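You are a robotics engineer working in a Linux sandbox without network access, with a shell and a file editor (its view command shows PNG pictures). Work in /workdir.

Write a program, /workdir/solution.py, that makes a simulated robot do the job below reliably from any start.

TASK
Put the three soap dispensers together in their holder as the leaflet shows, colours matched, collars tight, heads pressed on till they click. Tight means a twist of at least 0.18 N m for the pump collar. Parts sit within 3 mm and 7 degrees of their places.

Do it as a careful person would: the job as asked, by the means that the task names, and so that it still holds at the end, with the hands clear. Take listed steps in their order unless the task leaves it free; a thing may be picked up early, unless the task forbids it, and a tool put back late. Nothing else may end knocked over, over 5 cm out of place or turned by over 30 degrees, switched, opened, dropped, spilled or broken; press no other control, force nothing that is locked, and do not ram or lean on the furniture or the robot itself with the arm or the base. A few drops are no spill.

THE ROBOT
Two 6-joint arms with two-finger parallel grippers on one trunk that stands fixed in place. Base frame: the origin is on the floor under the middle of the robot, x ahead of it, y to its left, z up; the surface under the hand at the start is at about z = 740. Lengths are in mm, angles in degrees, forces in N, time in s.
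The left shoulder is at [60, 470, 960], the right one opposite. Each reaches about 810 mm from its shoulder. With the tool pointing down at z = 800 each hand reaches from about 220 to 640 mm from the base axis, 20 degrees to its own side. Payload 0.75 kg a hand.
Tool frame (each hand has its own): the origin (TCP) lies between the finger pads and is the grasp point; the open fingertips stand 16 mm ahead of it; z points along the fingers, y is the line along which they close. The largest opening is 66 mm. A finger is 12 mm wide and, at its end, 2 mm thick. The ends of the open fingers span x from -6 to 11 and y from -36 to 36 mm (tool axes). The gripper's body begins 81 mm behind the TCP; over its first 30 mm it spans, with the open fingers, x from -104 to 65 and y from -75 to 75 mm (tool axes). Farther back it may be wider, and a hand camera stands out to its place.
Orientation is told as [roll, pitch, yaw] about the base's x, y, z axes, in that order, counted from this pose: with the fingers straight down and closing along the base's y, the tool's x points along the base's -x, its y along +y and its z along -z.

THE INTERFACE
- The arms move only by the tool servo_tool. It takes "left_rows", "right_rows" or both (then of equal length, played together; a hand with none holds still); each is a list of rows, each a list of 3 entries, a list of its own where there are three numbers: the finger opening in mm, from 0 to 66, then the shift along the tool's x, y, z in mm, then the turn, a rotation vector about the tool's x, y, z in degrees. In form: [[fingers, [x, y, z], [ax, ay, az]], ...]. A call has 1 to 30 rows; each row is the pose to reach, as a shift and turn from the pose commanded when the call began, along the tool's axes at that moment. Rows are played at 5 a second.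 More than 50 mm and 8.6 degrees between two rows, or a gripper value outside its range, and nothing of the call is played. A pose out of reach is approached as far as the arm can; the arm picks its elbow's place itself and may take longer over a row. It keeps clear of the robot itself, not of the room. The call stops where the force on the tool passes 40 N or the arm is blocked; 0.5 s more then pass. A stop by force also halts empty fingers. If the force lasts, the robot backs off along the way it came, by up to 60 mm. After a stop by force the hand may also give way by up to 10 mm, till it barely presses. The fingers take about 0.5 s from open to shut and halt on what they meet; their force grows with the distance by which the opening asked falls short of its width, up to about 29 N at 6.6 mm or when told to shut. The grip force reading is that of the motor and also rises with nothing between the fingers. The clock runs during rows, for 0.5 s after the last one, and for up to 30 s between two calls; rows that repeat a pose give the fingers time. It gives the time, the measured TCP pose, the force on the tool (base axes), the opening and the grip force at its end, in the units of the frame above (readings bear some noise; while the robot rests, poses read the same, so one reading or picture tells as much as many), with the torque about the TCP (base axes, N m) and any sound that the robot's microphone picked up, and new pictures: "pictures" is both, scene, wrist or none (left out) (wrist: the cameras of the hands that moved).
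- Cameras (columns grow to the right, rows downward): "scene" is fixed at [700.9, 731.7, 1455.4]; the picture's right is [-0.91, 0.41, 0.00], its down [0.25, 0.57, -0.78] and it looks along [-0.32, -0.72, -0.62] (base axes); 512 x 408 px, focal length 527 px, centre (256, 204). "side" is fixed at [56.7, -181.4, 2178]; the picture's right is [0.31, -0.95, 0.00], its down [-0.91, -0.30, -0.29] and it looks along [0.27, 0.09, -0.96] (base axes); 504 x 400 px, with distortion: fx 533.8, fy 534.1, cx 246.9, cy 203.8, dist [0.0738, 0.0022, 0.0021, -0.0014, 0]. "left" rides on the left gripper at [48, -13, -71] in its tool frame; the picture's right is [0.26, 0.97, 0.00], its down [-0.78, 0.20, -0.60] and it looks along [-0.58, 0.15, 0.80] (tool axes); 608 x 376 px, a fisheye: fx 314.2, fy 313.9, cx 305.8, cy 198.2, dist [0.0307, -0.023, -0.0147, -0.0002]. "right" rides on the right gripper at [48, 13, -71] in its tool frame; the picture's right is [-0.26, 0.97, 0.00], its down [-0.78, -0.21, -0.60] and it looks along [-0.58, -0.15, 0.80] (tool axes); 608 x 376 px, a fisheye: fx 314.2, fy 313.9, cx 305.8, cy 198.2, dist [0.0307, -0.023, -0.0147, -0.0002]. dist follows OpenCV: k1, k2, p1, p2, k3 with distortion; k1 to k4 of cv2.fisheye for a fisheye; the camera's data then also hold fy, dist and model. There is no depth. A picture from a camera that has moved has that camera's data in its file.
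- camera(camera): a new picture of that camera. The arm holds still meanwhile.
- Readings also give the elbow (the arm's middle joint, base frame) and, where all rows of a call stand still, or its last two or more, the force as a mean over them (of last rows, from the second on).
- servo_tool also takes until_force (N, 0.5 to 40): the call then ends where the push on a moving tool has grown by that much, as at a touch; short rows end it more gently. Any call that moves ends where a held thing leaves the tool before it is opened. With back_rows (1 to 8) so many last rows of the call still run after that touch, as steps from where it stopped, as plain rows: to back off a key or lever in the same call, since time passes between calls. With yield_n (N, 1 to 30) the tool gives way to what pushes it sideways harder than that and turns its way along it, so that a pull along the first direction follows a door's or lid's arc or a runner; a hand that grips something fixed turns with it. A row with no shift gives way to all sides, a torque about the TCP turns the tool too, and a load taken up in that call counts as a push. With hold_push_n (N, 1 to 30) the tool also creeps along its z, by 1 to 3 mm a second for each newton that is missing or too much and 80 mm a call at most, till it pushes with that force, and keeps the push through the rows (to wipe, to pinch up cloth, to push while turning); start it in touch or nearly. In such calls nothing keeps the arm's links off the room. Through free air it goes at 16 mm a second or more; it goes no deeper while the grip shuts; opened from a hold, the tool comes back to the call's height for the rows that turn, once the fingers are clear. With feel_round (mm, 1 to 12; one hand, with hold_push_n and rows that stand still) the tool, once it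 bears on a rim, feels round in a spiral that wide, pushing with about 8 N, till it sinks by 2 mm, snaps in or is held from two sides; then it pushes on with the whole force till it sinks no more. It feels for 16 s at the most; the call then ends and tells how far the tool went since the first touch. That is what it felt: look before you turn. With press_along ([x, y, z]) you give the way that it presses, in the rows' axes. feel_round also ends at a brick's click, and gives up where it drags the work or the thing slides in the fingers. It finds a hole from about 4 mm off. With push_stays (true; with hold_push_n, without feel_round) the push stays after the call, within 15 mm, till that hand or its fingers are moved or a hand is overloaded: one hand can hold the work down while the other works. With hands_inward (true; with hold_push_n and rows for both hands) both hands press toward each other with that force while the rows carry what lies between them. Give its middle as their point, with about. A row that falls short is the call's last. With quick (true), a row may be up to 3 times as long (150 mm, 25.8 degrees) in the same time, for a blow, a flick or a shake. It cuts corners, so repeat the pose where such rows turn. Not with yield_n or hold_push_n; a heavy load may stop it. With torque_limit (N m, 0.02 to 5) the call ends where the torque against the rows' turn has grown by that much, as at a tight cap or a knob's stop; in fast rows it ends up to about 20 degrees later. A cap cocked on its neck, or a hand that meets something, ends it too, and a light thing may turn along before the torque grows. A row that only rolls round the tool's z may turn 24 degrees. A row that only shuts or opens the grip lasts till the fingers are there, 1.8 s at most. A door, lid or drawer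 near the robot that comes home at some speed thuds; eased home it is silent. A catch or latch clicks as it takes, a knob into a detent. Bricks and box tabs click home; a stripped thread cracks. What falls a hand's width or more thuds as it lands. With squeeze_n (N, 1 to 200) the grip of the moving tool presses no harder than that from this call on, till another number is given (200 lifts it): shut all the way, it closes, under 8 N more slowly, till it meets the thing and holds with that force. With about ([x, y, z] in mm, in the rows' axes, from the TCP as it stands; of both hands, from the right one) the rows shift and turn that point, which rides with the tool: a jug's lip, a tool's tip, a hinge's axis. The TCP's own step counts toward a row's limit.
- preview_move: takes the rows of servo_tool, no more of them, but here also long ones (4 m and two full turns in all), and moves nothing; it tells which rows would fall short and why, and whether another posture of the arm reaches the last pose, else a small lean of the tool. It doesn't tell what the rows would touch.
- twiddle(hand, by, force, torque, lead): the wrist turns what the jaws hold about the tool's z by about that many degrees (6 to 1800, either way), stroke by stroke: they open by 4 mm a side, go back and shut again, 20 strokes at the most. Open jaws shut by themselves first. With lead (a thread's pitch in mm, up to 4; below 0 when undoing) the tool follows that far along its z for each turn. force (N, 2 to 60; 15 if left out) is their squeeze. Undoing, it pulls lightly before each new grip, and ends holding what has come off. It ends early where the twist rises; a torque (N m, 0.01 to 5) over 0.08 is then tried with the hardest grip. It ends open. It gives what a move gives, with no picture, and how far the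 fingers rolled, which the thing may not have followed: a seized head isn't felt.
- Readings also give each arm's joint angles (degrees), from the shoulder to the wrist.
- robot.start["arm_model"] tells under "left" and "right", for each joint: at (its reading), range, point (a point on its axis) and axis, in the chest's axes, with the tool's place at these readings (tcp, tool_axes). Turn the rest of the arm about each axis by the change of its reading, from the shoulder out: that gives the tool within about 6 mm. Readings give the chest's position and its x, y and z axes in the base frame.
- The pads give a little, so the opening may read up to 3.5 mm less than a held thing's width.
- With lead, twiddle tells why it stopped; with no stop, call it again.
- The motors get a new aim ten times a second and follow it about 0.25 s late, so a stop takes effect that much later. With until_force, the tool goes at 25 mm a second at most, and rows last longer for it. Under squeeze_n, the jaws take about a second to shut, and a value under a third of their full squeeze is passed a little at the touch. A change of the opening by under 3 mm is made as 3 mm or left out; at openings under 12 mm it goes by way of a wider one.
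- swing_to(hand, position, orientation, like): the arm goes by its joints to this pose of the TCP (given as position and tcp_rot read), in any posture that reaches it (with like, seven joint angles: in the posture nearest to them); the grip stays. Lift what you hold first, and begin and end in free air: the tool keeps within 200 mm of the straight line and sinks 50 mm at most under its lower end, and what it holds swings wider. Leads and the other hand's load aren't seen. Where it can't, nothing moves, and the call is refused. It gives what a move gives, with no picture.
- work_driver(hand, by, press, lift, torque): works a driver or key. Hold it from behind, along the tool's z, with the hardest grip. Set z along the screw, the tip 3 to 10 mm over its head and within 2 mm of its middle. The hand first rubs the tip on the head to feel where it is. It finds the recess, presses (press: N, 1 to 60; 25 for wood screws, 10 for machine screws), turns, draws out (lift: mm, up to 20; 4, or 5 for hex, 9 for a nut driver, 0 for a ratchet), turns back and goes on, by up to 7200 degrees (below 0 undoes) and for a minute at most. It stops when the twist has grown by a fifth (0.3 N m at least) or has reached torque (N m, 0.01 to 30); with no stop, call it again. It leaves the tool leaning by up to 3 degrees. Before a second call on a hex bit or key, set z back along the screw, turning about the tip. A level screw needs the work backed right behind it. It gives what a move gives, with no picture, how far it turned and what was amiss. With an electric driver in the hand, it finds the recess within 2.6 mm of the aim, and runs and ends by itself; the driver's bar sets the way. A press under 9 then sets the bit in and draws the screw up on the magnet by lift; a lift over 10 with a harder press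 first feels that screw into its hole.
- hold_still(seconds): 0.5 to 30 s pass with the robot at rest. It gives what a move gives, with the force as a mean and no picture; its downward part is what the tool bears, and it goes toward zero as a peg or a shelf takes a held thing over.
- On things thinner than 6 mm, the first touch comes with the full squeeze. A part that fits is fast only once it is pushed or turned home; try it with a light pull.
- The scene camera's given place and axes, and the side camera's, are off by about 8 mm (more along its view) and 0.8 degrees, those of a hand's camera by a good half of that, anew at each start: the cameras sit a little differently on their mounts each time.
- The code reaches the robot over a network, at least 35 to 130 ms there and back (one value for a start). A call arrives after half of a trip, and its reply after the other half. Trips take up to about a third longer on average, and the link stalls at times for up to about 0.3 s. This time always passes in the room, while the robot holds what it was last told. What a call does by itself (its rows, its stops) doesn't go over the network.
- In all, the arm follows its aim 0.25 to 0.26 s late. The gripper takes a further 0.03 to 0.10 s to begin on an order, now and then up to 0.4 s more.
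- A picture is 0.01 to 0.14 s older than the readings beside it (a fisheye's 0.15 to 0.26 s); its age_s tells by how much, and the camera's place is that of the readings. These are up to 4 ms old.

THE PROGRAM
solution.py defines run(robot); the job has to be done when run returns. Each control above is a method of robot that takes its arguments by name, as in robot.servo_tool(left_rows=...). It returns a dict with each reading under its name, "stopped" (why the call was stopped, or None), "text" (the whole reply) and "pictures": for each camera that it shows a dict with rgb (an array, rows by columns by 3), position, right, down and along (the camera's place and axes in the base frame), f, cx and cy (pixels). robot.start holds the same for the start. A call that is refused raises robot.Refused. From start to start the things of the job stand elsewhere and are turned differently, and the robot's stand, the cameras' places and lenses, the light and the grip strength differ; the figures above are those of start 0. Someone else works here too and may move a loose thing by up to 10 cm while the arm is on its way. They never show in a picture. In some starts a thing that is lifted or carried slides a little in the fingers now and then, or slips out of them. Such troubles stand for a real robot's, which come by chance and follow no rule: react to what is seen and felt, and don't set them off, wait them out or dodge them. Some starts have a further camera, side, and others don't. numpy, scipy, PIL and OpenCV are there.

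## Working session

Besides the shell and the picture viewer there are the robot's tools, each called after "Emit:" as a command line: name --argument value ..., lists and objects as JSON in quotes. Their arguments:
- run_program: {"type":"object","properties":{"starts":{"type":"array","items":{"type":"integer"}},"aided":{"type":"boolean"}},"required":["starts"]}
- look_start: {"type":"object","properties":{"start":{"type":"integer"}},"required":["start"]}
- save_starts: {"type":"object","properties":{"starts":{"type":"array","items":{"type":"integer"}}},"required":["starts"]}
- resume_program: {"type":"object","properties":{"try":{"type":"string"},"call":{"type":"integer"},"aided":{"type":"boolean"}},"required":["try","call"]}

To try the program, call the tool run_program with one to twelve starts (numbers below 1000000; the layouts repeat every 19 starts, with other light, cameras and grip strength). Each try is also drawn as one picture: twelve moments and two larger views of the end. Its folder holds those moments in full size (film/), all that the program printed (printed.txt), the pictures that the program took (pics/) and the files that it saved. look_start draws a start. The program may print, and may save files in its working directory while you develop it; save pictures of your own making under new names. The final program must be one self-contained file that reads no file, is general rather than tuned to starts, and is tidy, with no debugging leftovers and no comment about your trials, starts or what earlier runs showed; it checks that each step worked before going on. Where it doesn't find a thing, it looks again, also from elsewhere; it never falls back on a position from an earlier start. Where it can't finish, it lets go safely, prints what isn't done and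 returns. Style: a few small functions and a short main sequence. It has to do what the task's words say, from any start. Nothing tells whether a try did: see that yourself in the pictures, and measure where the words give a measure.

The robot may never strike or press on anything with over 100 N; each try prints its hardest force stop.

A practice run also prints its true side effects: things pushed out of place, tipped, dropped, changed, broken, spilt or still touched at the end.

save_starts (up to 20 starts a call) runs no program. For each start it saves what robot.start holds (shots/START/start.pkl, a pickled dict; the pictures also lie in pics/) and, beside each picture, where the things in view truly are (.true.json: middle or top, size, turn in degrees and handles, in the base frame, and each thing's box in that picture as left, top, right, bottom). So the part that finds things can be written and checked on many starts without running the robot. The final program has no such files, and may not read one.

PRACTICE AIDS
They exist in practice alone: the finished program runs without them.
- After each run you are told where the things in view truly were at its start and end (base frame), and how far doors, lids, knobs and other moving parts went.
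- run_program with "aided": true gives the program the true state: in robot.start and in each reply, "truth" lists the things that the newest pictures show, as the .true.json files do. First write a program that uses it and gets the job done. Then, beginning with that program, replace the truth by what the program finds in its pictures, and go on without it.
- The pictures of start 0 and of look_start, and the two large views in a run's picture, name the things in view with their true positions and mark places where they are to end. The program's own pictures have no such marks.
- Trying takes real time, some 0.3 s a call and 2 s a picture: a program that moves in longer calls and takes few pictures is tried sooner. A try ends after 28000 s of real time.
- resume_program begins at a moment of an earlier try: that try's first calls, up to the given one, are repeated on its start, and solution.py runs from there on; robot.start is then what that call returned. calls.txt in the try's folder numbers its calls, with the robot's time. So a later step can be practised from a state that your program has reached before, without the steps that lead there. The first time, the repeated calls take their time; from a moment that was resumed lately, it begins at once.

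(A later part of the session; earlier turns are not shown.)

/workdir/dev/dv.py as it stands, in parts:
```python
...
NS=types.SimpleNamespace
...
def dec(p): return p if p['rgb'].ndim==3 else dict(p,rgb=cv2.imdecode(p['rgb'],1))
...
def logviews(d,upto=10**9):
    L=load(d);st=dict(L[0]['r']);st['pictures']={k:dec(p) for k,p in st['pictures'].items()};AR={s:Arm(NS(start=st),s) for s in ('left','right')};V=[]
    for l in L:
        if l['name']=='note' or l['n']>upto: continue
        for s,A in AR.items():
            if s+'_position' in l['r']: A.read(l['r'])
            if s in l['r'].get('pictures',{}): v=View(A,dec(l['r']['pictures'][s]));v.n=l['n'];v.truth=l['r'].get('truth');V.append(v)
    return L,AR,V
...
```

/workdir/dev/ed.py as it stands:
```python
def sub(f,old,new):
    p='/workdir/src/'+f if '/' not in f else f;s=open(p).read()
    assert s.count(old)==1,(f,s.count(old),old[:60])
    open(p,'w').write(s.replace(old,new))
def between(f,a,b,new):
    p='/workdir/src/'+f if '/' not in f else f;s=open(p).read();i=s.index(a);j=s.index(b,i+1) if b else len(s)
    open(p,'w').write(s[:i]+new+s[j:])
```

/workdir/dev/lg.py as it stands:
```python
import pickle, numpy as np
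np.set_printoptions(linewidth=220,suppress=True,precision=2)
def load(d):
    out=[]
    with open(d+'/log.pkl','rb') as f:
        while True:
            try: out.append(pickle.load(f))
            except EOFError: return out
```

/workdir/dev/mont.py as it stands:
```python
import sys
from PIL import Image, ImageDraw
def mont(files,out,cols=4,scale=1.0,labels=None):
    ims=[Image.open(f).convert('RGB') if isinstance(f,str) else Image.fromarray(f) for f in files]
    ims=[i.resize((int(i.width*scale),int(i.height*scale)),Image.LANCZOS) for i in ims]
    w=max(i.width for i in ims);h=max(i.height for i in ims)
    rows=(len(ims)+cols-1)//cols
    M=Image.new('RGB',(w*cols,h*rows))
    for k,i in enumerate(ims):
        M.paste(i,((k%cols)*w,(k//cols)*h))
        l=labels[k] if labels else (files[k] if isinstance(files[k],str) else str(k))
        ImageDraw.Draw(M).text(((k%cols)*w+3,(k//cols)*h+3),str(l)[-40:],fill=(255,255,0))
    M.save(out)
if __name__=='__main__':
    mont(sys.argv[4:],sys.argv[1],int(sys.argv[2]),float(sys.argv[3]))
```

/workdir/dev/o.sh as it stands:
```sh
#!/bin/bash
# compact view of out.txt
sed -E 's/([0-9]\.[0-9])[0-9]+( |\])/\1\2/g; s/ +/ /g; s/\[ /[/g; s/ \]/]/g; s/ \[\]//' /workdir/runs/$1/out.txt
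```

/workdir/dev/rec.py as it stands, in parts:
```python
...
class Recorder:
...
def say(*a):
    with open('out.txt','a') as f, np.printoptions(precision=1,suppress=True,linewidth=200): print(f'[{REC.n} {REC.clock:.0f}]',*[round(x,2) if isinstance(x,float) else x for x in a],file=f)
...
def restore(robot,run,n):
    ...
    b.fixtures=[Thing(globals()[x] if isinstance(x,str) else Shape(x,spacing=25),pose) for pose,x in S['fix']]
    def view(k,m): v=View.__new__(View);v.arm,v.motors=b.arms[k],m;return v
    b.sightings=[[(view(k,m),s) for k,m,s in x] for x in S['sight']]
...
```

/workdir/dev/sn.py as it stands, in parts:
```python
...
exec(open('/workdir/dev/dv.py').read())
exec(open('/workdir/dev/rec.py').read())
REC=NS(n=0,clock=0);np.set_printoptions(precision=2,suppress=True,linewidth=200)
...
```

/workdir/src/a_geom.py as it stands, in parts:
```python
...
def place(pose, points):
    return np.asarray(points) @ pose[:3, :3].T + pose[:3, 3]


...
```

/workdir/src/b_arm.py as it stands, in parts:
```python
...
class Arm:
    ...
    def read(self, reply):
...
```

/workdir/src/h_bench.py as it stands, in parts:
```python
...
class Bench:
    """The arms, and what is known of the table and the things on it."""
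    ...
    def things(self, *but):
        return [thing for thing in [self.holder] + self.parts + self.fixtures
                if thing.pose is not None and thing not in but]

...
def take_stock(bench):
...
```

Emit:
run_program --starts '[1,4,6,8,11,12,14,15]' --aided true

```text
start 1: the program crashed; ended at 334 s after 176 calls; force stops 0; side effects: none; picture: runs/020_start1/film.png
truly, at the start (base frame, mm): cream holder middle [500.0, -125.0, 757.0], turned 78.0 degrees; orange bottle middle [455.0, 263.0, 785.0], turned -67.0 degrees; pump insert middle [532.0, -309.0, 803.0], turned 94.0 degrees; orange name plate middle [345.0, 127.0, 761.0], turned -94.0 degrees; green bottle middle [459.0, 78.0, 785.0], turned -8.0 degrees; pump insert middle [535.0, -354.0, 803.0], turned 94.0 degrees; green name plate middle [356.0, 258.0, 761.0], turned -94.0 degrees; blue bottle middle [538.0, 231.0, 785.0], turned -82.0 degrees; pump insert middle [538.0, -399.0, 803.0], turned 94.0 degrees; blue name plate middle [350.0, 192.0, 761.0], turned -94.0 degrees; pump collar middle [310.0, -521.0, 748.0], turned -143.0 degrees; orange pump head middle [271.0, -155.0, 749.0], turned -2.0 degrees; pump collar middle [264.0, -322.0, 748.0], turned 180.0 degrees; green pump head middle [342.0, -9.0, 749.0], turned 92.0 degrees; pump collar middle [351.0, -243.0, 748.0], turned -83.0 degrees; blue pump head middle [280.0, -224.0, 749.0], turned 97.0 degrees
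truly, at the end (base frame, mm): cream holder middle [371.0, -88.0, 757.0], turned 164.0 degrees; orange bottle middle [455.0, 263.0, 785.0], turned -67.0 degrees; pump insert middle [532.0, -309.0, 803.0], turned 94.0 degrees; orange name plate middle [345.0, 127.0, 761.0], turned -94.0 degrees; green bottle middle [459.0, 78.0, 785.0], turned -8.0 degrees; pump insert middle [535.0, -354.0, 803.0], turned 94.0 degrees; green name plate middle [356.0, 258.0, 761.0], turned -94.0 degrees; blue bottle middle [538.0, 231.0, 785.0], turned -82.0 degrees; pump insert middle [538.0, -399.0, 803.0], turned 94.0 degrees; blue name plate middle [350.0, 192.0, 761.0], turned -94.0 degrees; pump collar middle [310.0, -521.0, 748.0], turned -143.0 degrees; orange pump head middle [372.0, -332.0, 749.0], turned -31.0 degrees; pump collar middle [264.0, -322.0, 748.0], turned 180.0 degrees; green pump head middle [431.0, 157.0, 749.0], turned 90.0 degrees; pump collar middle [351.0, -243.0, 748.0], turned -83.0 degrees; blue pump head middle [280.0, -224.0, 749.0], turned 97.0 degrees
Traceback (most recent call last):
  File "solution.py", line 1294, in run
    install(bench, part)
    ~~~~~~~^^^^^^^^^^^^^
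  File "solution.py", line 1259, in install
    snap(bench)
    ~~~~^^^^^^^
  File "solution.py", line 1318, in snap
    fix=[(f.pose,'RACK' if f.shape is RACK else 'STAND' if f.shape is STAND else f.shape.points) for f in b.fixtures],sight=[[(b.arms.index(v.arm),v.motors,s) for v,s in x] for x in b.sightings],
                                                                                                                                                                                      ^^^^^^^^^^^
AttributeError: 'Bench' object has no attribute 'sightings'

start 4: the program crashed; ended at 254 s after 130 calls; force stops 0; side effects: none; picture: runs/020_start4/film.png
truly, at the start (base frame, mm): cream holder middle [472.0, 11.0, 757.0], turned -93.0 degrees; orange bottle middle [598.0, 33.0, 785.0], turned 133.0 degrees; pump insert middle [519.0, -185.0, 803.0], turned 67.0 degrees; orange name plate middle [384.0, 209.0, 761.0], turned -92.0 degrees; green bottle middle [545.0, 274.0, 785.0], turned 38.0 degrees; pump insert middle [501.0, -226.0, 803.0], turned 67.0 degrees; green name plate middle [389.0, 341.0, 761.0], turned -92.0 degrees; blue bottle middle [305.0, 309.0, 785.0], turned 154.0 degrees; pump insert middle [484.0, -268.0, 803.0], turned 67.0 degrees; blue name plate middle [386.0, 275.0, 761.0], turned -92.0 degrees; pump collar middle [383.0, -300.0, 748.0], turned -171.0 degrees; orange pump head middle [630.0, -234.0, 749.0], turned -111.0 degrees; pump collar middle [622.0, -60.0, 748.0], turned 61.0 degrees; green pump head middle [590.0, -410.0, 749.0], turned -24.0 degrees; pump collar middle [324.0, 14.0, 748.0], turned -155.0 degrees; blue pump head middle [375.0, -179.0, 749.0], turned 54.0 degrees
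truly, at the end (base frame, mm): cream holder middle [360.0, -38.0, 757.0], turned -90.0 degrees; orange bottle middle [598.0, 33.0, 785.0], turned 133.0 degrees; pump insert middle [519.0, -185.0, 803.0], turned 67.0 degrees; orange name plate middle [384.0, 209.0, 761.0], turned -92.0 degrees; green bottle middle [545.0, 274.0, 785.0], turned 38.0 degrees; pump insert middle [501.0, -226.0, 803.0], turned 67.0 degrees; green name plate middle [389.0, 341.0, 761.0], turned -92.0 degrees; blue bottle middle [305.0, 309.0, 785.0], turned 154.0 degrees; pump insert middle [484.0, -268.0, 803.0], turned 67.0 degrees; blue name plate middle [386.0, 275.0, 761.0], turned -92.0 degrees; pump collar middle [383.0, -300.0, 748.0], turned -171.0 degrees; orange pump head middle [630.0, -234.0, 749.0], turned -111.0 degrees; pump collar middle [622.0, -60.0, 748.0], turned 61.0 degrees; green pump head middle [590.0, -410.0, 749.0], turned -24.0 degrees; pump collar middle [442.0, 181.0, 748.0], turned -140.0 degrees; blue pump head middle [365.0, -228.0, 749.0], turned -16.0 degrees
Traceback (most recent call last):
  File "solution.py", line 1294, in run
    install(bench, part)
    ~~~~~~~^^^^^^^^^^^^^
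  File "solution.py", line 1259, in install
    snap(bench)
    ~~~~^^^^^^^
  File "solution.py", line 1318, in snap
    fix=[(f.pose,'RACK' if f.shape is RACK else 'STAND' if f.shape is STAND else f.shape.points) for f in b.fixtures],sight=[[(b.arms.index(v.arm),v.motors,s) for v,s in x] for x in b.sightings],
                                                                                                                                                                                      ^^^^^^^^^^^
AttributeError: 'Bench' object has no attribute 'sightings'

start 6: the program crashed; ended at 180 s after 83 calls; force stops 0; side effects: none; picture: runs/020_start6/film.png
truly, at the start (base frame, mm): cream holder middle [509.0, -95.0, 757.0], turned -119.0 degrees; orange bottle middle [477.0, 108.0, 785.0], turned 19.0 degrees; pump insert middle [563.0, -287.0, 803.0], turned 87.0 degrees; orange name plate middle [346.0, 113.0, 761.0], turned -77.0 degrees; green bottle middle [418.0, 368.0, 785.0], turned 10.0 degrees; pump insert middle [560.0, -332.0, 803.0], turned 87.0 degrees; green name plate middle [316.0, 242.0, 761.0], turned -77.0 degrees; blue bottle middle [550.0, 203.0, 785.0], turned -172.0 degrees; pump insert middle [557.0, -377.0, 803.0], turned 87.0 degrees; blue name plate middle [331.0, 177.0, 761.0], turned -77.0 degrees; pump collar middle [454.0, -412.0, 748.0], turned 128.0 degrees; orange pump head middle [366.0, -298.0, 749.0], turned -137.0 degrees; pump collar middle [391.0, -504.0, 748.0], turned -27.0 degrees; green pump head middle [399.0, -425.0, 749.0], turned 173.0 degrees; pump collar middle [468.0, -508.0, 748.0], turned -119.0 degrees; blue pump head middle [395.0, -360.0, 749.0], turned 87.0 degrees
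truly, at the end (base frame, mm): cream holder middle [421.0, -179.0, 757.0], turned -159.0 degrees; orange bottle middle [477.0, 108.0, 785.0], turned 19.0 degrees; pump insert middle [563.0, -287.0, 803.0], turned 87.0 degrees; orange name plate middle [346.0, 113.0, 761.0], turned -77.0 degrees; green bottle middle [418.0, 368.0, 785.0], turned 10.0 degrees; pump insert middle [560.0, -332.0, 803.0], turned 87.0 degrees; green name plate middle [316.0, 242.0, 761.0], turned -77.0 degrees; blue bottle middle [550.0, 203.0, 785.0], turned -172.0 degrees; pump insert middle [557.0, -377.0, 803.0], turned 87.0 degrees; blue name plate middle [331.0, 177.0, 761.0], turned -77.0 degrees; pump collar middle [454.0, -412.0, 748.0], turned 128.0 degrees; orange pump head middle [438.0, -316.0, 749.0], turned -89.0 degrees; pump collar middle [391.0, -504.0, 748.0], turned -27.0 degrees; green pump head middle [399.0, -425.0, 749.0], turned 173.0 degrees; pump collar middle [468.0, -508.0, 748.0], turned -119.0 degrees; blue pump head middle [336.0, -408.0, 749.0], turned 72.0 degrees
Traceback (most recent call last):
  File "solution.py", line 1294, in run
    install(bench, part)
    ~~~~~~~^^^^^^^^^^^^^
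  File "solution.py", line 1259, in install
    snap(bench)
    ~~~~^^^^^^^
  File "solution.py", line 1318, in snap
    fix=[(f.pose,'RACK' if f.shape is RACK else 'STAND' if f.shape is STAND else f.shape.points) for f in b.fixtures],sight=[[(b.arms.index(v.arm),v.motors,s) for v,s in x] for x in b.sightings],
                                                                                                                                                                                      ^^^^^^^^^^^
AttributeError: 'Bench' object has no attribute 'sightings'

start 8: the program crashed; ended at 215 s after 105 calls; force stops 0; side effects: none; picture: runs/020_start8/film.png
truly, at the start (base frame, mm): cream holder middle [415.0, -134.0, 757.0], turned -105.0 degrees; orange bottle middle [579.0, -143.0, 785.0], turned 111.0 degrees; pump insert middle [460.0, -321.0, 803.0], turned 87.0 degrees; orange name plate middle [269.0, -19.0, 761.0], turned -97.0 degrees; green bottle middle [525.0, 88.0, 785.0], turned -89.0 degrees; pump insert middle [458.0, -366.0, 803.0], turned 87.0 degrees; green name plate middle [285.0, 112.0, 761.0], turned -97.0 degrees; blue bottle middle [481.0, 325.0, 785.0], turned 134.0 degrees; pump insert middle [456.0, -411.0, 803.0], turned 87.0 degrees; blue name plate middle [277.0, 46.0, 761.0], turned -97.0 degrees; pump collar middle [452.0, -476.0, 748.0], turned -90.0 degrees; orange pump head middle [307.0, -411.0, 749.0], turned -80.0 degrees; pump collar middle [291.0, -229.0, 748.0], turned 26.0 degrees; green pump head middle [573.0, -296.0, 749.0], turned 27.0 degrees; pump collar middle [664.0, -384.0, 748.0], turned 5.0 degrees; blue pump head middle [361.0, -472.0, 749.0], turned 135.0 degrees
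truly, at the end (base frame, mm): cream holder middle [387.0, -137.0, 757.0], turned -170.0 degrees; orange bottle middle [579.0, -143.0, 785.0], turned 111.0 degrees; pump insert middle [460.0, -321.0, 803.0], turned 87.0 degrees; orange name plate middle [269.0, -19.0, 761.0], turned -97.0 degrees; green bottle middle [525.0, 88.0, 785.0], turned -89.0 degrees; pump insert middle [458.0, -366.0, 803.0], turned 87.0 degrees; green name plate middle [285.0, 112.0, 761.0], turned -97.0 degrees; blue bottle middle [481.0, 325.0, 785.0], turned 134.0 degrees; pump insert middle [456.0, -411.0, 803.0], turned 87.0 degrees; blue name plate middle [277.0, 46.0, 761.0], turned -97.0 degrees; pump collar middle [452.0, -476.0, 748.0], turned -90.0 degrees; orange pump head middle [307.0, -411.0, 749.0], turned -80.0 degrees; pump collar middle [285.0, -280.0, 748.0], turned 39.0 degrees; green pump head middle [573.0, -296.0, 749.0], turned 27.0 degrees; pump collar middle [664.0, -384.0, 748.0], turned 5.0 degrees; blue pump head middle [361.0, -472.0, 749.0], turned 135.0 degrees
Traceback (most recent call last):
  File "solution.py", line 1294, in run
    install(bench, part)
    ~~~~~~~^^^^^^^^^^^^^
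  File "solution.py", line 1259, in install
    snap(bench)
    ~~~~^^^^^^^
  File "solution.py", line 1318, in snap
    fix=[(f.pose,'RACK' if f.shape is RACK else 'STAND' if f.shape is STAND else f.shape.points) for f in b.fixtures],sight=[[(b.arms.index(v.arm),v.motors,s) for v,s in x] for x in b.sightings],
                                                                                                                                                                                      ^^^^^^^^^^^
AttributeError: 'Bench' object has no attribute 'sightings'

start 11: the program ran to its end; ended at 967 s after 448 calls; force stops 0; side effects: none; picture: runs/020_start11/film.png
truly, at the start (base frame, mm): cream holder middle [509.0, 85.0, 757.0], turned -112.0 degrees; orange bottle middle [426.0, 293.0, 785.0], turned -143.0 degrees; pump insert middle [466.0, -143.0, 803.0], turned 106.0 degrees; orange name plate middle [298.0, 131.0, 761.0], turned -99.0 degrees; green bottle middle [507.0, 383.0, 785.0], turned 62.0 degrees; pump insert middle [479.0, -186.0, 803.0], turned 106.0 degrees; green name plate middle [319.0, 261.0, 761.0], turned -99.0 degrees; blue bottle middle [298.0, 455.0, 785.0], turned -12.0 degrees; pump insert middle [491.0, -230.0, 803.0], turned 106.0 degrees; blue name plate middle [308.0, 196.0, 761.0], turned -99.0 degrees; pump collar middle [347.0, -274.0, 748.0], turned -29.0 degrees; orange pump head middle [278.0, -259.0, 749.0], turned -154.0 degrees; pump collar middle [271.0, -161.0, 748.0], turned 21.0 degrees; green pump head middle [369.0, -177.0, 749.0], turned -123.0 degrees; pump collar middle [577.0, -169.0, 748.0], turned 28.0 degrees; blue pump head middle [690.0, -285.0, 749.0], turned 24.0 degrees
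truly, at the end (base frame, mm): cream holder middle [352.0, -120.0, 757.0], turned -91.0 degrees; orange bottle middle [480.0, 299.0, 785.0], turned -106.0 degrees; pump insert middle [466.0, -143.0, 803.0], turned 106.0 degrees; orange name plate middle [298.0, 131.0, 761.0], turned -99.0 degrees; green bottle middle [507.0, 383.0, 785.0], turned 62.0 degrees; pump insert middle [479.0, -186.0, 803.0], turned 106.0 degrees; green name plate middle [319.0, 261.0, 761.0], turned -99.0 degrees; blue bottle middle [298.0, 455.0, 785.0], turned -12.0 degrees; pump insert middle [491.0, -230.0, 803.0], turned 106.0 degrees; blue name plate middle [308.0, 196.0, 761.0], turned -99.0 degrees; pump collar middle [518.0, -12.0, 748.0], turned 31.0 degrees; orange pump head middle [300.0, -310.0, 749.0], turned 164.0 degrees; pump collar middle [276.0, 55.0, 748.0], turned 78.0 degrees; green pump head middle [368.0, -326.0, 749.0], turned -60.0 degrees; pump collar middle [577.0, -169.0, 748.0], turned 28.0 degrees; blue pump head middle [690.0, -285.0, 749.0], turned 24.0 degrees
Not done: bottle (orange), bottle (green), bottle (blue), pump insert (orange), pump insert (green), pump insert (blue), collar (orange), collar (green), collar (blue), pump head (orange), pump head (green), pump head (blue), name plate (orange), name plate (green), name plate (blue)

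start 12: the program crashed; ended at 388 s after 177 calls; force stops 0; side effects: none; picture: runs/020_start12/film.png
truly, at the start (base frame, mm): cream holder middle [489.0, 23.0, 757.0], turned -88.0 degrees; orange bottle middle [532.0, 261.0, 785.0], turned 53.0 degrees; pump insert middle [498.0, -198.0, 803.0], turned 100.0 degrees; orange name plate middle [326.0, 223.0, 761.0], turned -91.0 degrees; green bottle middle [636.0, 433.0, 785.0], turned 145.0 degrees; pump insert middle [506.0, -243.0, 803.0], turned 100.0 degrees; green name plate middle [327.0, 355.0, 761.0], turned -91.0 degrees; blue bottle middle [340.0, 106.0, 785.0], turned 47.0 degrees; pump insert middle [514.0, -287.0, 803.0], turned 100.0 degrees; blue name plate middle [327.0, 289.0, 761.0], turned -91.0 degrees; pump collar middle [407.0, -191.0, 748.0], turned -26.0 degrees; orange pump head middle [416.0, -367.0, 749.0], turned 179.0 degrees; pump collar middle [415.0, -274.0, 748.0], turned 163.0 degrees; green pump head middle [610.0, -76.0, 749.0], turned -34.0 degrees; pump collar middle [523.0, -437.0, 748.0], turned -33.0 degrees; blue pump head middle [744.0, -273.0, 749.0], turned 177.0 degrees
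truly, at the end (base frame, mm): cream holder middle [357.0, -41.0, 757.0], turned -91.0 degrees; orange bottle middle [532.0, 261.0, 785.0], turned 53.0 degrees; pump insert middle [498.0, -198.0, 803.0], turned 100.0 degrees; orange name plate middle [326.0, 223.0, 761.0], turned -91.0 degrees; green bottle middle [636.0, 433.0, 785.0], turned 145.0 degrees; pump insert middle [506.0, -243.0, 803.0], turned 100.0 degrees; green name plate middle [327.0, 355.0, 761.0], turned -91.0 degrees; blue bottle middle [400.0, 198.0, 785.0], turned 45.0 degrees; pump insert middle [514.0, -287.0, 803.0], turned 100.0 degrees; blue name plate middle [327.0, 289.0, 761.0], turned -91.0 degrees; pump collar middle [419.0, -202.0, 748.0], turned -42.0 degrees; orange pump head middle [416.0, -367.0, 749.0], turned 179.0 degrees; pump collar middle [415.0, -274.0, 748.0], turned 163.0 degrees; green pump head middle [610.0, -76.0, 749.0], turned -34.0 degrees; pump collar middle [523.0, -437.0, 748.0], turned -33.0 degrees; blue pump head middle [744.0, -273.0, 749.0], turned 177.0 degrees
Traceback (most recent call last):
  File "solution.py", line 1294, in run
    install(bench, part)
    ~~~~~~~^^^^^^^^^^^^^
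  File "solution.py", line 1259, in install
    snap(bench)
    ~~~~^^^^^^^
  File "solution.py", line 1318, in snap
    fix=[(f.pose,'RACK' if f.shape is RACK else 'STAND' if f.shape is STAND else f.shape.points) for f in b.fixtures],sight=[[(b.arms.index(v.arm),v.motors,s) for v,s in x] for x in b.sightings],
                                                                                                                                                                                      ^^^^^^^^^^^
AttributeError: 'Bench' object has no attribute 'sightings'

start 14: the program crashed; ended at 316 s after 159 calls; force stops 0; side effects: none; picture: runs/020_start14/film.png
truly, at the start (base frame, mm): cream holder middle [482.0, 20.0, 757.0], turned -85.0 degrees; orange bottle middle [614.0, 79.0, 785.0], turned -146.0 degrees; pump insert middle [479.0, -163.0, 803.0], turned 100.0 degrees; orange name plate middle [471.0, 261.0, 761.0], turned -98.0 degrees; green bottle middle [703.0, 360.0, 785.0], turned 110.0 degrees; pump insert middle [486.0, -208.0, 803.0], turned 100.0 degrees; green name plate middle [489.0, 392.0, 761.0], turned -98.0 degrees; blue bottle middle [617.0, -9.0, 785.0], turned -4.0 degrees; pump insert middle [494.0, -252.0, 803.0], turned 100.0 degrees; blue name plate middle [480.0, 327.0, 761.0], turned -98.0 degrees; pump collar middle [588.0, -276.0, 748.0], turned 46.0 degrees; orange pump head middle [311.0, -363.0, 749.0], turned 4.0 degrees; pump collar middle [384.0, -170.0, 748.0], turned 119.0 degrees; green pump head middle [593.0, -107.0, 749.0], turned -126.0 degrees; pump collar middle [613.0, -344.0, 748.0], turned -63.0 degrees; blue pump head middle [339.0, -26.0, 749.0], turned -124.0 degrees
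truly, at the end (base frame, mm): cream holder middle [352.0, -38.0, 757.0], turned -89.0 degrees; orange bottle middle [614.0, 79.0, 785.0], turned -146.0 degrees; pump insert middle [479.0, -163.0, 803.0], turned 100.0 degrees; orange name plate middle [471.0, 261.0, 761.0], turned -98.0 degrees; green bottle middle [703.0, 360.0, 785.0], turned 110.0 degrees; pump insert middle [486.0, -208.0, 803.0], turned 100.0 degrees; green name plate middle [489.0, 392.0, 761.0], turned -98.0 degrees; blue bottle middle [617.0, -9.0, 785.0], turned -4.0 degrees; pump insert middle [494.0, -252.0, 803.0], turned 100.0 degrees; blue name plate middle [480.0, 327.0, 761.0], turned -98.0 degrees; pump collar middle [588.0, -276.0, 748.0], turned 46.0 degrees; orange pump head middle [311.0, -363.0, 749.0], turned 4.0 degrees; pump collar middle [434.0, -63.0, 748.0], turned 71.0 degrees; green pump head middle [593.0, -107.0, 749.0], turned -126.0 degrees; pump collar middle [613.0, -344.0, 748.0], turned -63.0 degrees; blue pump head middle [366.0, 223.0, 749.0], turned -104.0 degrees
Traceback (most recent call last):
  File "solution.py", line 1294, in run
    install(bench, part)
    ~~~~~~~^^^^^^^^^^^^^
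  File "solution.py", line 1259, in install
    snap(bench)
    ~~~~^^^^^^^
  File "solution.py", line 1318, in snap
    fix=[(f.pose,'RACK' if f.shape is RACK else 'STAND' if f.shape is STAND else f.shape.points) for f in b.fixtures],sight=[[(b.arms.index(v.arm),v.motors,s) for v,s in x] for x in b.sightings],
                                                                                                                                                                                      ^^^^^^^^^^^
AttributeError: 'Bench' object has no attribute 'sightings'

start 15: the program ran to its end; ended at 901 s after 393 calls; force stops 0; side effects: none; picture: runs/020_start15/film.png
truly, at the start (base frame, mm): cream holder middle [432.0, 74.0, 757.0], turned 174.0 degrees; orange bottle middle [516.0, 388.0, 785.0], turned -10.0 degrees; pump insert middle [505.0, -181.0, 803.0], turned 73.0 degrees; orange name plate middle [385.0, 193.0, 761.0], turned -89.0 degrees; green bottle middle [573.0, 230.0, 785.0], turned 79.0 degrees; pump insert middle [492.0, -224.0, 803.0], turned 73.0 degrees; green name plate middle [383.0, 325.0, 761.0], turned -89.0 degrees; blue bottle middle [330.0, -41.0, 785.0], turned 14.0 degrees; pump insert middle [478.0, -267.0, 803.0], turned 73.0 degrees; blue name plate middle [384.0, 259.0, 761.0], turned -89.0 degrees; pump collar middle [621.0, 52.0, 748.0], turned 3.0 degrees; orange pump head middle [375.0, -210.0, 749.0], turned -136.0 degrees; pump collar middle [393.0, -112.0, 748.0], turned -119.0 degrees; green pump head middle [411.0, -30.0, 749.0], turned -112.0 degrees; pump collar middle [616.0, -68.0, 748.0], turned -62.0 degrees; blue pump head middle [626.0, -293.0, 749.0], turned -46.0 degrees
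truly, at the end (base frame, mm): cream holder middle [354.0, -40.0, 757.0], turned -90.0 degrees; orange bottle middle [516.0, 388.0, 785.0], turned -10.0 degrees; pump insert middle [505.0, -181.0, 803.0], turned 73.0 degrees; orange name plate middle [385.0, 193.0, 761.0], turned -89.0 degrees; green bottle middle [573.0, 230.0, 785.0], turned 79.0 degrees; pump insert middle [492.0, -224.0, 803.0], turned 73.0 degrees; green name plate middle [383.0, 325.0, 761.0], turned -89.0 degrees; blue bottle middle [577.0, -260.0, 785.0], turned 15.0 degrees; pump insert middle [478.0, -267.0, 803.0], turned 73.0 degrees; blue name plate middle [384.0, 259.0, 761.0], turned -89.0 degrees; pump collar middle [621.0, 52.0, 748.0], turned 3.0 degrees; orange pump head middle [384.0, -331.0, 749.0], turned 136.0 degrees; pump collar middle [457.0, 163.0, 748.0], turned -180.0 degrees; green pump head middle [459.0, 292.0, 749.0], turned 15.0 degrees; pump collar middle [616.0, -68.0, 748.0], turned -62.0 degrees; blue pump head middle [626.0, -293.0, 749.0], turned -46.0 degrees
Not done: bottle (orange), bottle (green), bottle (blue), pump insert (orange), pump insert (green), pump insert (blue), collar (orange), collar (green), collar (blue), pump head (orange), pump head (green), pump head (blue), name plate (orange), name plate (green), name plate (blue)
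```

```bash
cd /workdir && python - <<'E'
exec(open('/workdir/dev/ed.py').read())
f='/workdir/dev/rec.py'
sub(f,"sight=[[(b.arms.index(v.arm),v.motors,s) for v,s in x] for x in b.sightings],","")
between(f,"    def view(k,m)","    REC.n=n","")
open(f,'a').write('''
def _safe(f):
    def g(*a):
        try: f(*a)
        except Exception as e: say('HOOK',repr(e))
    return g
snap,tell=_safe(snap),_safe(tell)
''')
E
for s in 1 4 6 8 11 12 14 15; do echo == $s; dev/o.sh 020_start$s | grep -v ' g ' | grep -E -v 'stock|glided' | awk '/TROUBLE/{print p; print} /slide/{print} {p=$0}' | sed -E 's/740\. -?0\. -?0\. //g; s/pump //g' | cut -c1-150; done
```

```text
== 1
[41 104] slide [500.6 -121.8 78.4] [370. -80. 170.] ['head (orange)', 'head (green)'] 4
[118 239] slide [379.2 -65.4 740.6 -0.1 -0. 148.6] [370. -80. 170.] 4
[136 270] slide [371.8 -84.6 740.9 0.3 -0.2 163.4] [370. -80. 170.] 4
[155 301] slide [371.5 -85.1 741. 0.2 -0.2 163.6] [370. -80. 170.] 4
== 4
[41 100] slide [467.1 10.9 -93.6] [325. 0. -90.] ['collar (orange)'] 3
[85 178] slide [316.9 -5.5 739. 0.1 0. -88.1] [355. -40. -90.] ['head (blue)'] 3
[130 254] slide [354.8 -38.4 739.3 -0.1 -0.2 -90.5] [354.8 -38.4 739.3 -0.1 -0.2 -90.5] 3
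== 6
[41 103] slide [502.3 -100.3 -119.5] [415. -180. -160.] ['head (orange)'] 3
[83 180] slide [412.9 -182.2 -159.2] [412.9 -182.2 -159.2] 3
== 8
[41 104] slide [411. -134.1 -105.] [385. -140. -170.] ['collar (orange)'] 4
[85 182] slide [386.1 -159.4 739.5 0. 0. -149.7] [385. -140. -170.] 4
[105 215] slide [382.4 -137.4 739.6 -0. 0.1 -169.6] [382.4 -137.4 739.6 -0. 0.1 -169.6] 4
== 11
[41 101] slide [510.4 85.5 -111.5] [400. 140. -110.] ['bottle (orange)'] 4
[89 182] slide [405.7 142.5 740. 0. 0.1 -109.] [340. -140. -90.] ['collar (orange)', 'collar (blue)', 'head (orange)', 'head (green)'] 4
[202 371] slide [368.3 -102.8 741.2 -0.2 -0. -90.9] [340. -120. -90.] 4
[223 413] slide [341.6 -123. 739.5 -0.1 -0.1 -89.9] [355. -120. -90.] 4
[244 452] recheck collar (blue) [0.6 -1.5 0. -0. -0. 0.] 0.01
[244 452] TROUBLE the collar (blue) is not where it should be
[288 558] slide [354.7 -120.7 742.3 -0.3 0. -91.] [354.7 -120.7 742.3 -0.3 0. -91.] 4
[288 558] slide [354.7 -120.7 742.3 -0.3 0. -91.] [354.7 -120.7 742.3 -0.3 0. -91.] 4
[288 558] TROUBLE there is no way to move the head (blue)
[328 658] slide [355.1 -119. 740.8 -0.3 -0. -90.9] [355.1 -119. 740.8 -0.3 -0. -90.9] 4
[328 658] slide [355.1 -119. 740.8 -0.3 -0. -90.9] [355.1 -119. 740.8 -0.3 -0. -90.9] 4
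[328 658] TROUBLE there is no way to move the head (blue)
[368 761] slide [355.1 -119.5 741.1 -0.2 0.1 -90.9] [355.1 -119.5 741.1 -0.2 0.1 -90.9] 4
[368 761] slide [355.1 -119.5 741.1 -0.2 0.1 -90.9] [355.1 -119.5 741.1 -0.2 0.1 -90.9] 4
[368 761] TROUBLE there is no way to move the head (blue)
[408 864] slide [354.9 -119.8 742.2 -0.2 0.1 -90.9] [354.9 -119.8 742.2 -0.2 0.1 -90.9] 4
[408 864] slide [354.9 -119.8 742.2 -0.2 0.1 -90.9] [354.9 -119.8 742.2 -0.2 0.1 -90.9] 4
[408 864] TROUBLE there is no way to move the head (blue)
[448 967] slide [354.7 -119.9 742.9 -0.2 0.1 -90.9] [354.7 -119.9 742.9 -0.2 0.1 -90.9] 4
[448 967] slide [354.7 -119.9 742.9 -0.2 0.1 -90.9] [354.7 -119.9 742.9 -0.2 0.1 -90.9] 4
[448 967] TROUBLE there is no way to move the head (blue)
== 12
[41 102] slide [488. 25.5 -87.5] [355. -40. -90.] ['bottle (blue)', 'collar (green)'] 3
[112 230] slide [338.9 -51.2 739.2 0.1 -0.1 -92.9] [355. -40. -90.] 3
[115 248] recheck holder [2.8 -2.1 -0. 0. 0. -1.6] 0.06
[115 248] TROUBLE the holder is not where it should be
[158 351] slide [380.8 -11.7 738.9 -0. -0.2 -93.8] [355. -40. -90.] 3
[177 388] slide [357.1 -39.7 739.2 -0. -0.1 -91.1] [357.1 -39.7 739.2 -0. -0.1 -91.1] 3
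== 14
[41 100] slide [485.4 21.3 -85.3] [355. 40. -90.] ['head (blue)'] 3
[85 178] slide [351.2 38. 739.8 0.1 0.1 -89.9] [355. -40. -90.] ['collar (orange)'] 3
[133 268] slide [356.5 -38. 740.1 0. 0.1 -89.3] [356.5 -38. 740.1 0. 0.1 -89.3] 3
== 15
[41 102] slide [435.9 71.7 173.5] [385. -160. -100.] ['bottle (blue)', 'collar (orange)', 'head (orange)', 'head (green)'] 3
[169 335] slide [394.5 -118.6 740.1 -0.2 -0.2 -118.8] [355. -40. -90.] 3
[190 380] slide [357.1 -42. 740.8 -0.1 -0. -89.8] [357.1 -42. 740.8 -0.1 -0. -89.8] 3
[190 380] slide [357.1 -42. 740.8 -0.1 -0. -89.8] [357.1 -42. 740.8 -0.1 -0. -89.8] 3
[190 380] TROUBLE there is no way to move the head (blue)
[233 486] slide [356.9 -42.5 741.1 -0.2 0. -89.8] [356.9 -42.5 741.1 -0.2 0. -89.8] 3
[233 486] slide [356.9 -42.5 741.1 -0.2 0. -89.8] [356.9 -42.5 741.1 -0.2 0. -89.8] 3
[233 486] TROUBLE there is no way to move the head (blue)
[273 588] slide [356.9 -42.5 741.2 -0.1 0. -89.7] [356.9 -42.5 741.2 -0.1 0. -89.7] 3
[273 588] slide [356.9 -42.5 741.2 -0.1 0. -89.7] [356.9 -42.5 741.2 -0.1 0. -89.7] 3
[273 588] TROUBLE there is no way to move the head (blue)
[313 692] slide [356.8 -42.7 741.4 -0.1 0. -89.7] [356.8 -42.7 741.4 -0.1 0. -89.7] 3
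[313 692] slide [356.8 -42.7 741.4 -0.1 0. -89.7] [356.8 -42.7 741.4 -0.1 0. -89.7] 3
[313 692] TROUBLE there is no way to move the head (blue)
[353 797] slide [356.7 -42.6 741.6 -0.1 0.1 -89.7] [356.7 -42.6 741.6 -0.1 0.1 -89.7] 3
[353 797] slide [356.7 -42.6 741.6 -0.1 0.1 -89.7] [356.7 -42.6 741.6 -0.1 0.1 -89.7] 3
[353 797] TROUBLE there is no way to move the head (blue)
[393 900] slide [356.7 -42.4 741.8 -0.1 0.1 -89.7] [356.7 -42.4 741.8 -0.1 0.1 -89.7] 3
[393 900] slide [356.7 -42.4 741.8 -0.1 0.1 -89.7] [356.7 -42.4 741.8 -0.1 0.1 -89.7] 3
[393 900] TROUBLE there is no way to move the head (blue)
```

```bash
cd /workdir && cat > dev/t_map.py <<'E'
"""python dev/t_map.py RUN.. : table map after the first survey"""
exec(open('dev/dv.py').read())
say=lambda *a:0
def first(run):
    global survey
    L,AR,V=logviews('runs/'+run,60);V=V[:20]
    st=dict(L[0]['r']);st['pictures']={k:dec(p) for k,p in st['pictures'].items()}
    B=Bench(NS(start=st));B.arms=[AR['right'],AR['left']];survey=lambda b:V;take_stock(B);return B,V
def top(B):
    im=cv2.resize(np.dstack([B.bare*120]*3).astype(np.uint8),None,fx=2.5,fy=2.5,interpolation=0)
    for t in B.things():
        for P,c in ((place(t.pose,t.shape.points),(255,255,0)),(place(t.pose,t.shape.points)[place(t.pose,t.shape.points)[:,2]<745],(255,0,0))):
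            if len(P): cv2.polylines(im,[cv2.convexHull(((P[:,1::-1]-[-720,180])/2).astype(np.int32))],True,c)
    return im[::-1,::-1].copy()
if 't_map' in sys.argv[0]: mont([top(first(r)[0]) for r in sys.argv[1:]],'v/a.png',2,1,sys.argv[1:])
E
python dev/t_map.py 020_start11 020_start15 020_start12 020_start14
```

```text
(no output)
```

View /workdir/v/a.png

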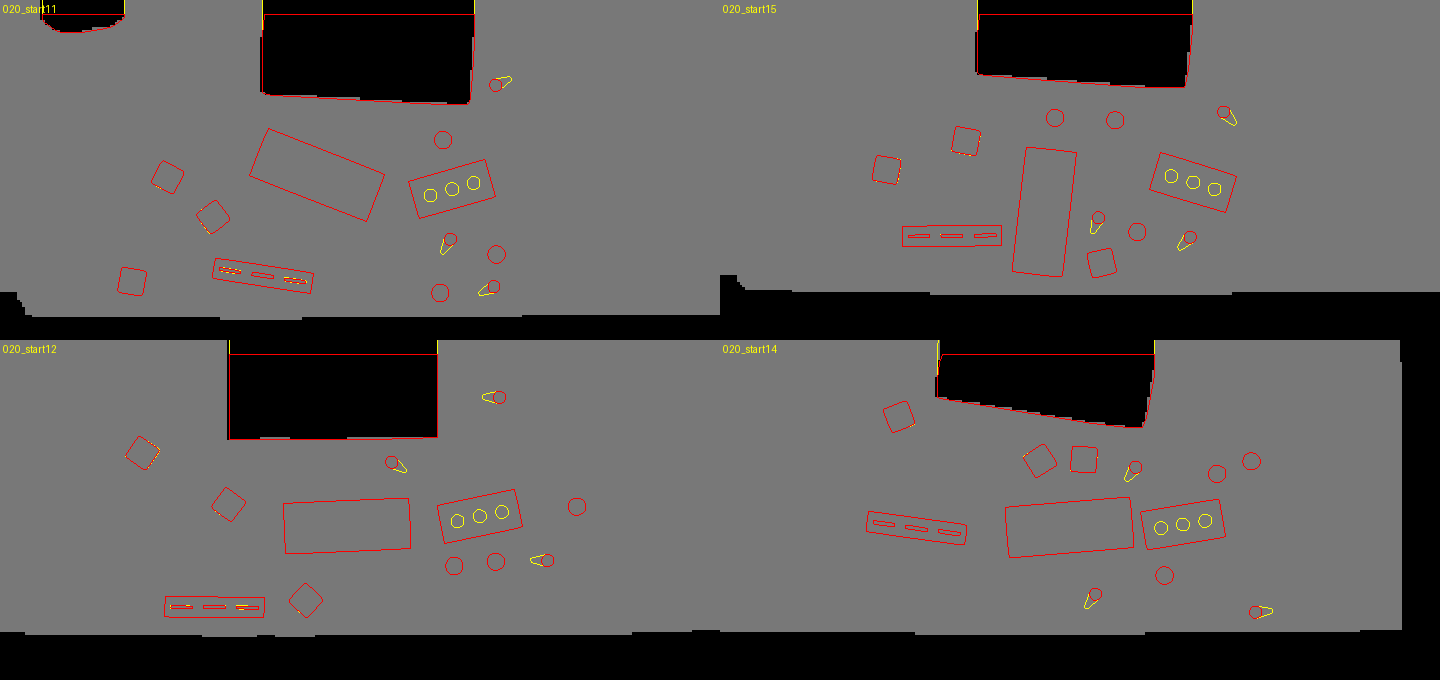

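```bash
cd /workdir && cat > /tmp/t.py <<'E'
exec(open('/workdir/dev/sn.py').read())
st=pickle.load(open('shots/0/start.pkl','rb'))
def ray(c,u,v):
    p=st['pictures'][c];x=np.array([(u-p['cx'])/p['f'],(v-p['cy'])/p['f']])
    if 'dist' in p: x/=1+p['dist'][0]*(x@x)
    return np.array(p['position']),x[0]*np.array(p['right'])+x[1]*np.array(p['down'])+p['along']
def on(u,v,z): p,d=ray('side',(u-756)/1.5,v/1.5);return p+d*(z-p[2])/d[2]
a,b=on(1083,202,740),on(1299,235,740);print(a,b,norm(a-b))
for z in (900,930,960,990): c,d=on(1090,57,z),on(1340,93,z);print(c,d,norm(c-d))
E
python /tmp/t.py; dev/o.sh 020_start11 | grep -v ' g ' | grep -A5 'ASIDE collar (blue' | cut -c1-110
```

```text
[643.8   98.36 740.  ] [ 706.39 -318.58  740.  ] 421.6068950415101
[853.55 147.45 900.  ] [ 920.24 -303.2   900.  ] 455.55615507802474
[834.85 139.73 930.  ] [ 899.97 -300.34  930.  ] 444.86234862079414
[816.14 132.01 960.  ] [ 879.7  -297.48  960.  ] 434.1685421635635
[797.44 124.29 990.  ] [ 859.43 -294.62  990.  ] 423.47473570633286
[110 223] ASIDE collar (blue) [460. -60. 740. 0. 0. 60.]
[112 230] recheck collar (blue) [-0.5 -0.4 -0.2 -0. 0. -0.8] 1.0
[119 238] glided 0 0.6 0.9 0.75
[120 240] grasp right 0.0 [-0.2 -0.6 -0.5 -0. -0.4 0.6] 32.1
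[123 248] grip [0.4 -1.1 0.2 -0. 0.2 -0.2] 0.77
[128 254] glided 0 0.7 0.9 1.14
--
[242 444] ASIDE collar (blue) [440. -40. 740. 0. 0. 90.]
[244 452] recheck collar (blue) [0.6 -1.5 0. -0. -0. 0.] 0.01
[244 452] TROUBLE the collar (blue) is not where it should be
[288 558] stock bottle (orange) 0.9
[288 558] stock bottle (green) 0.96
[288 558] stock bottle (blue) 0.94
```

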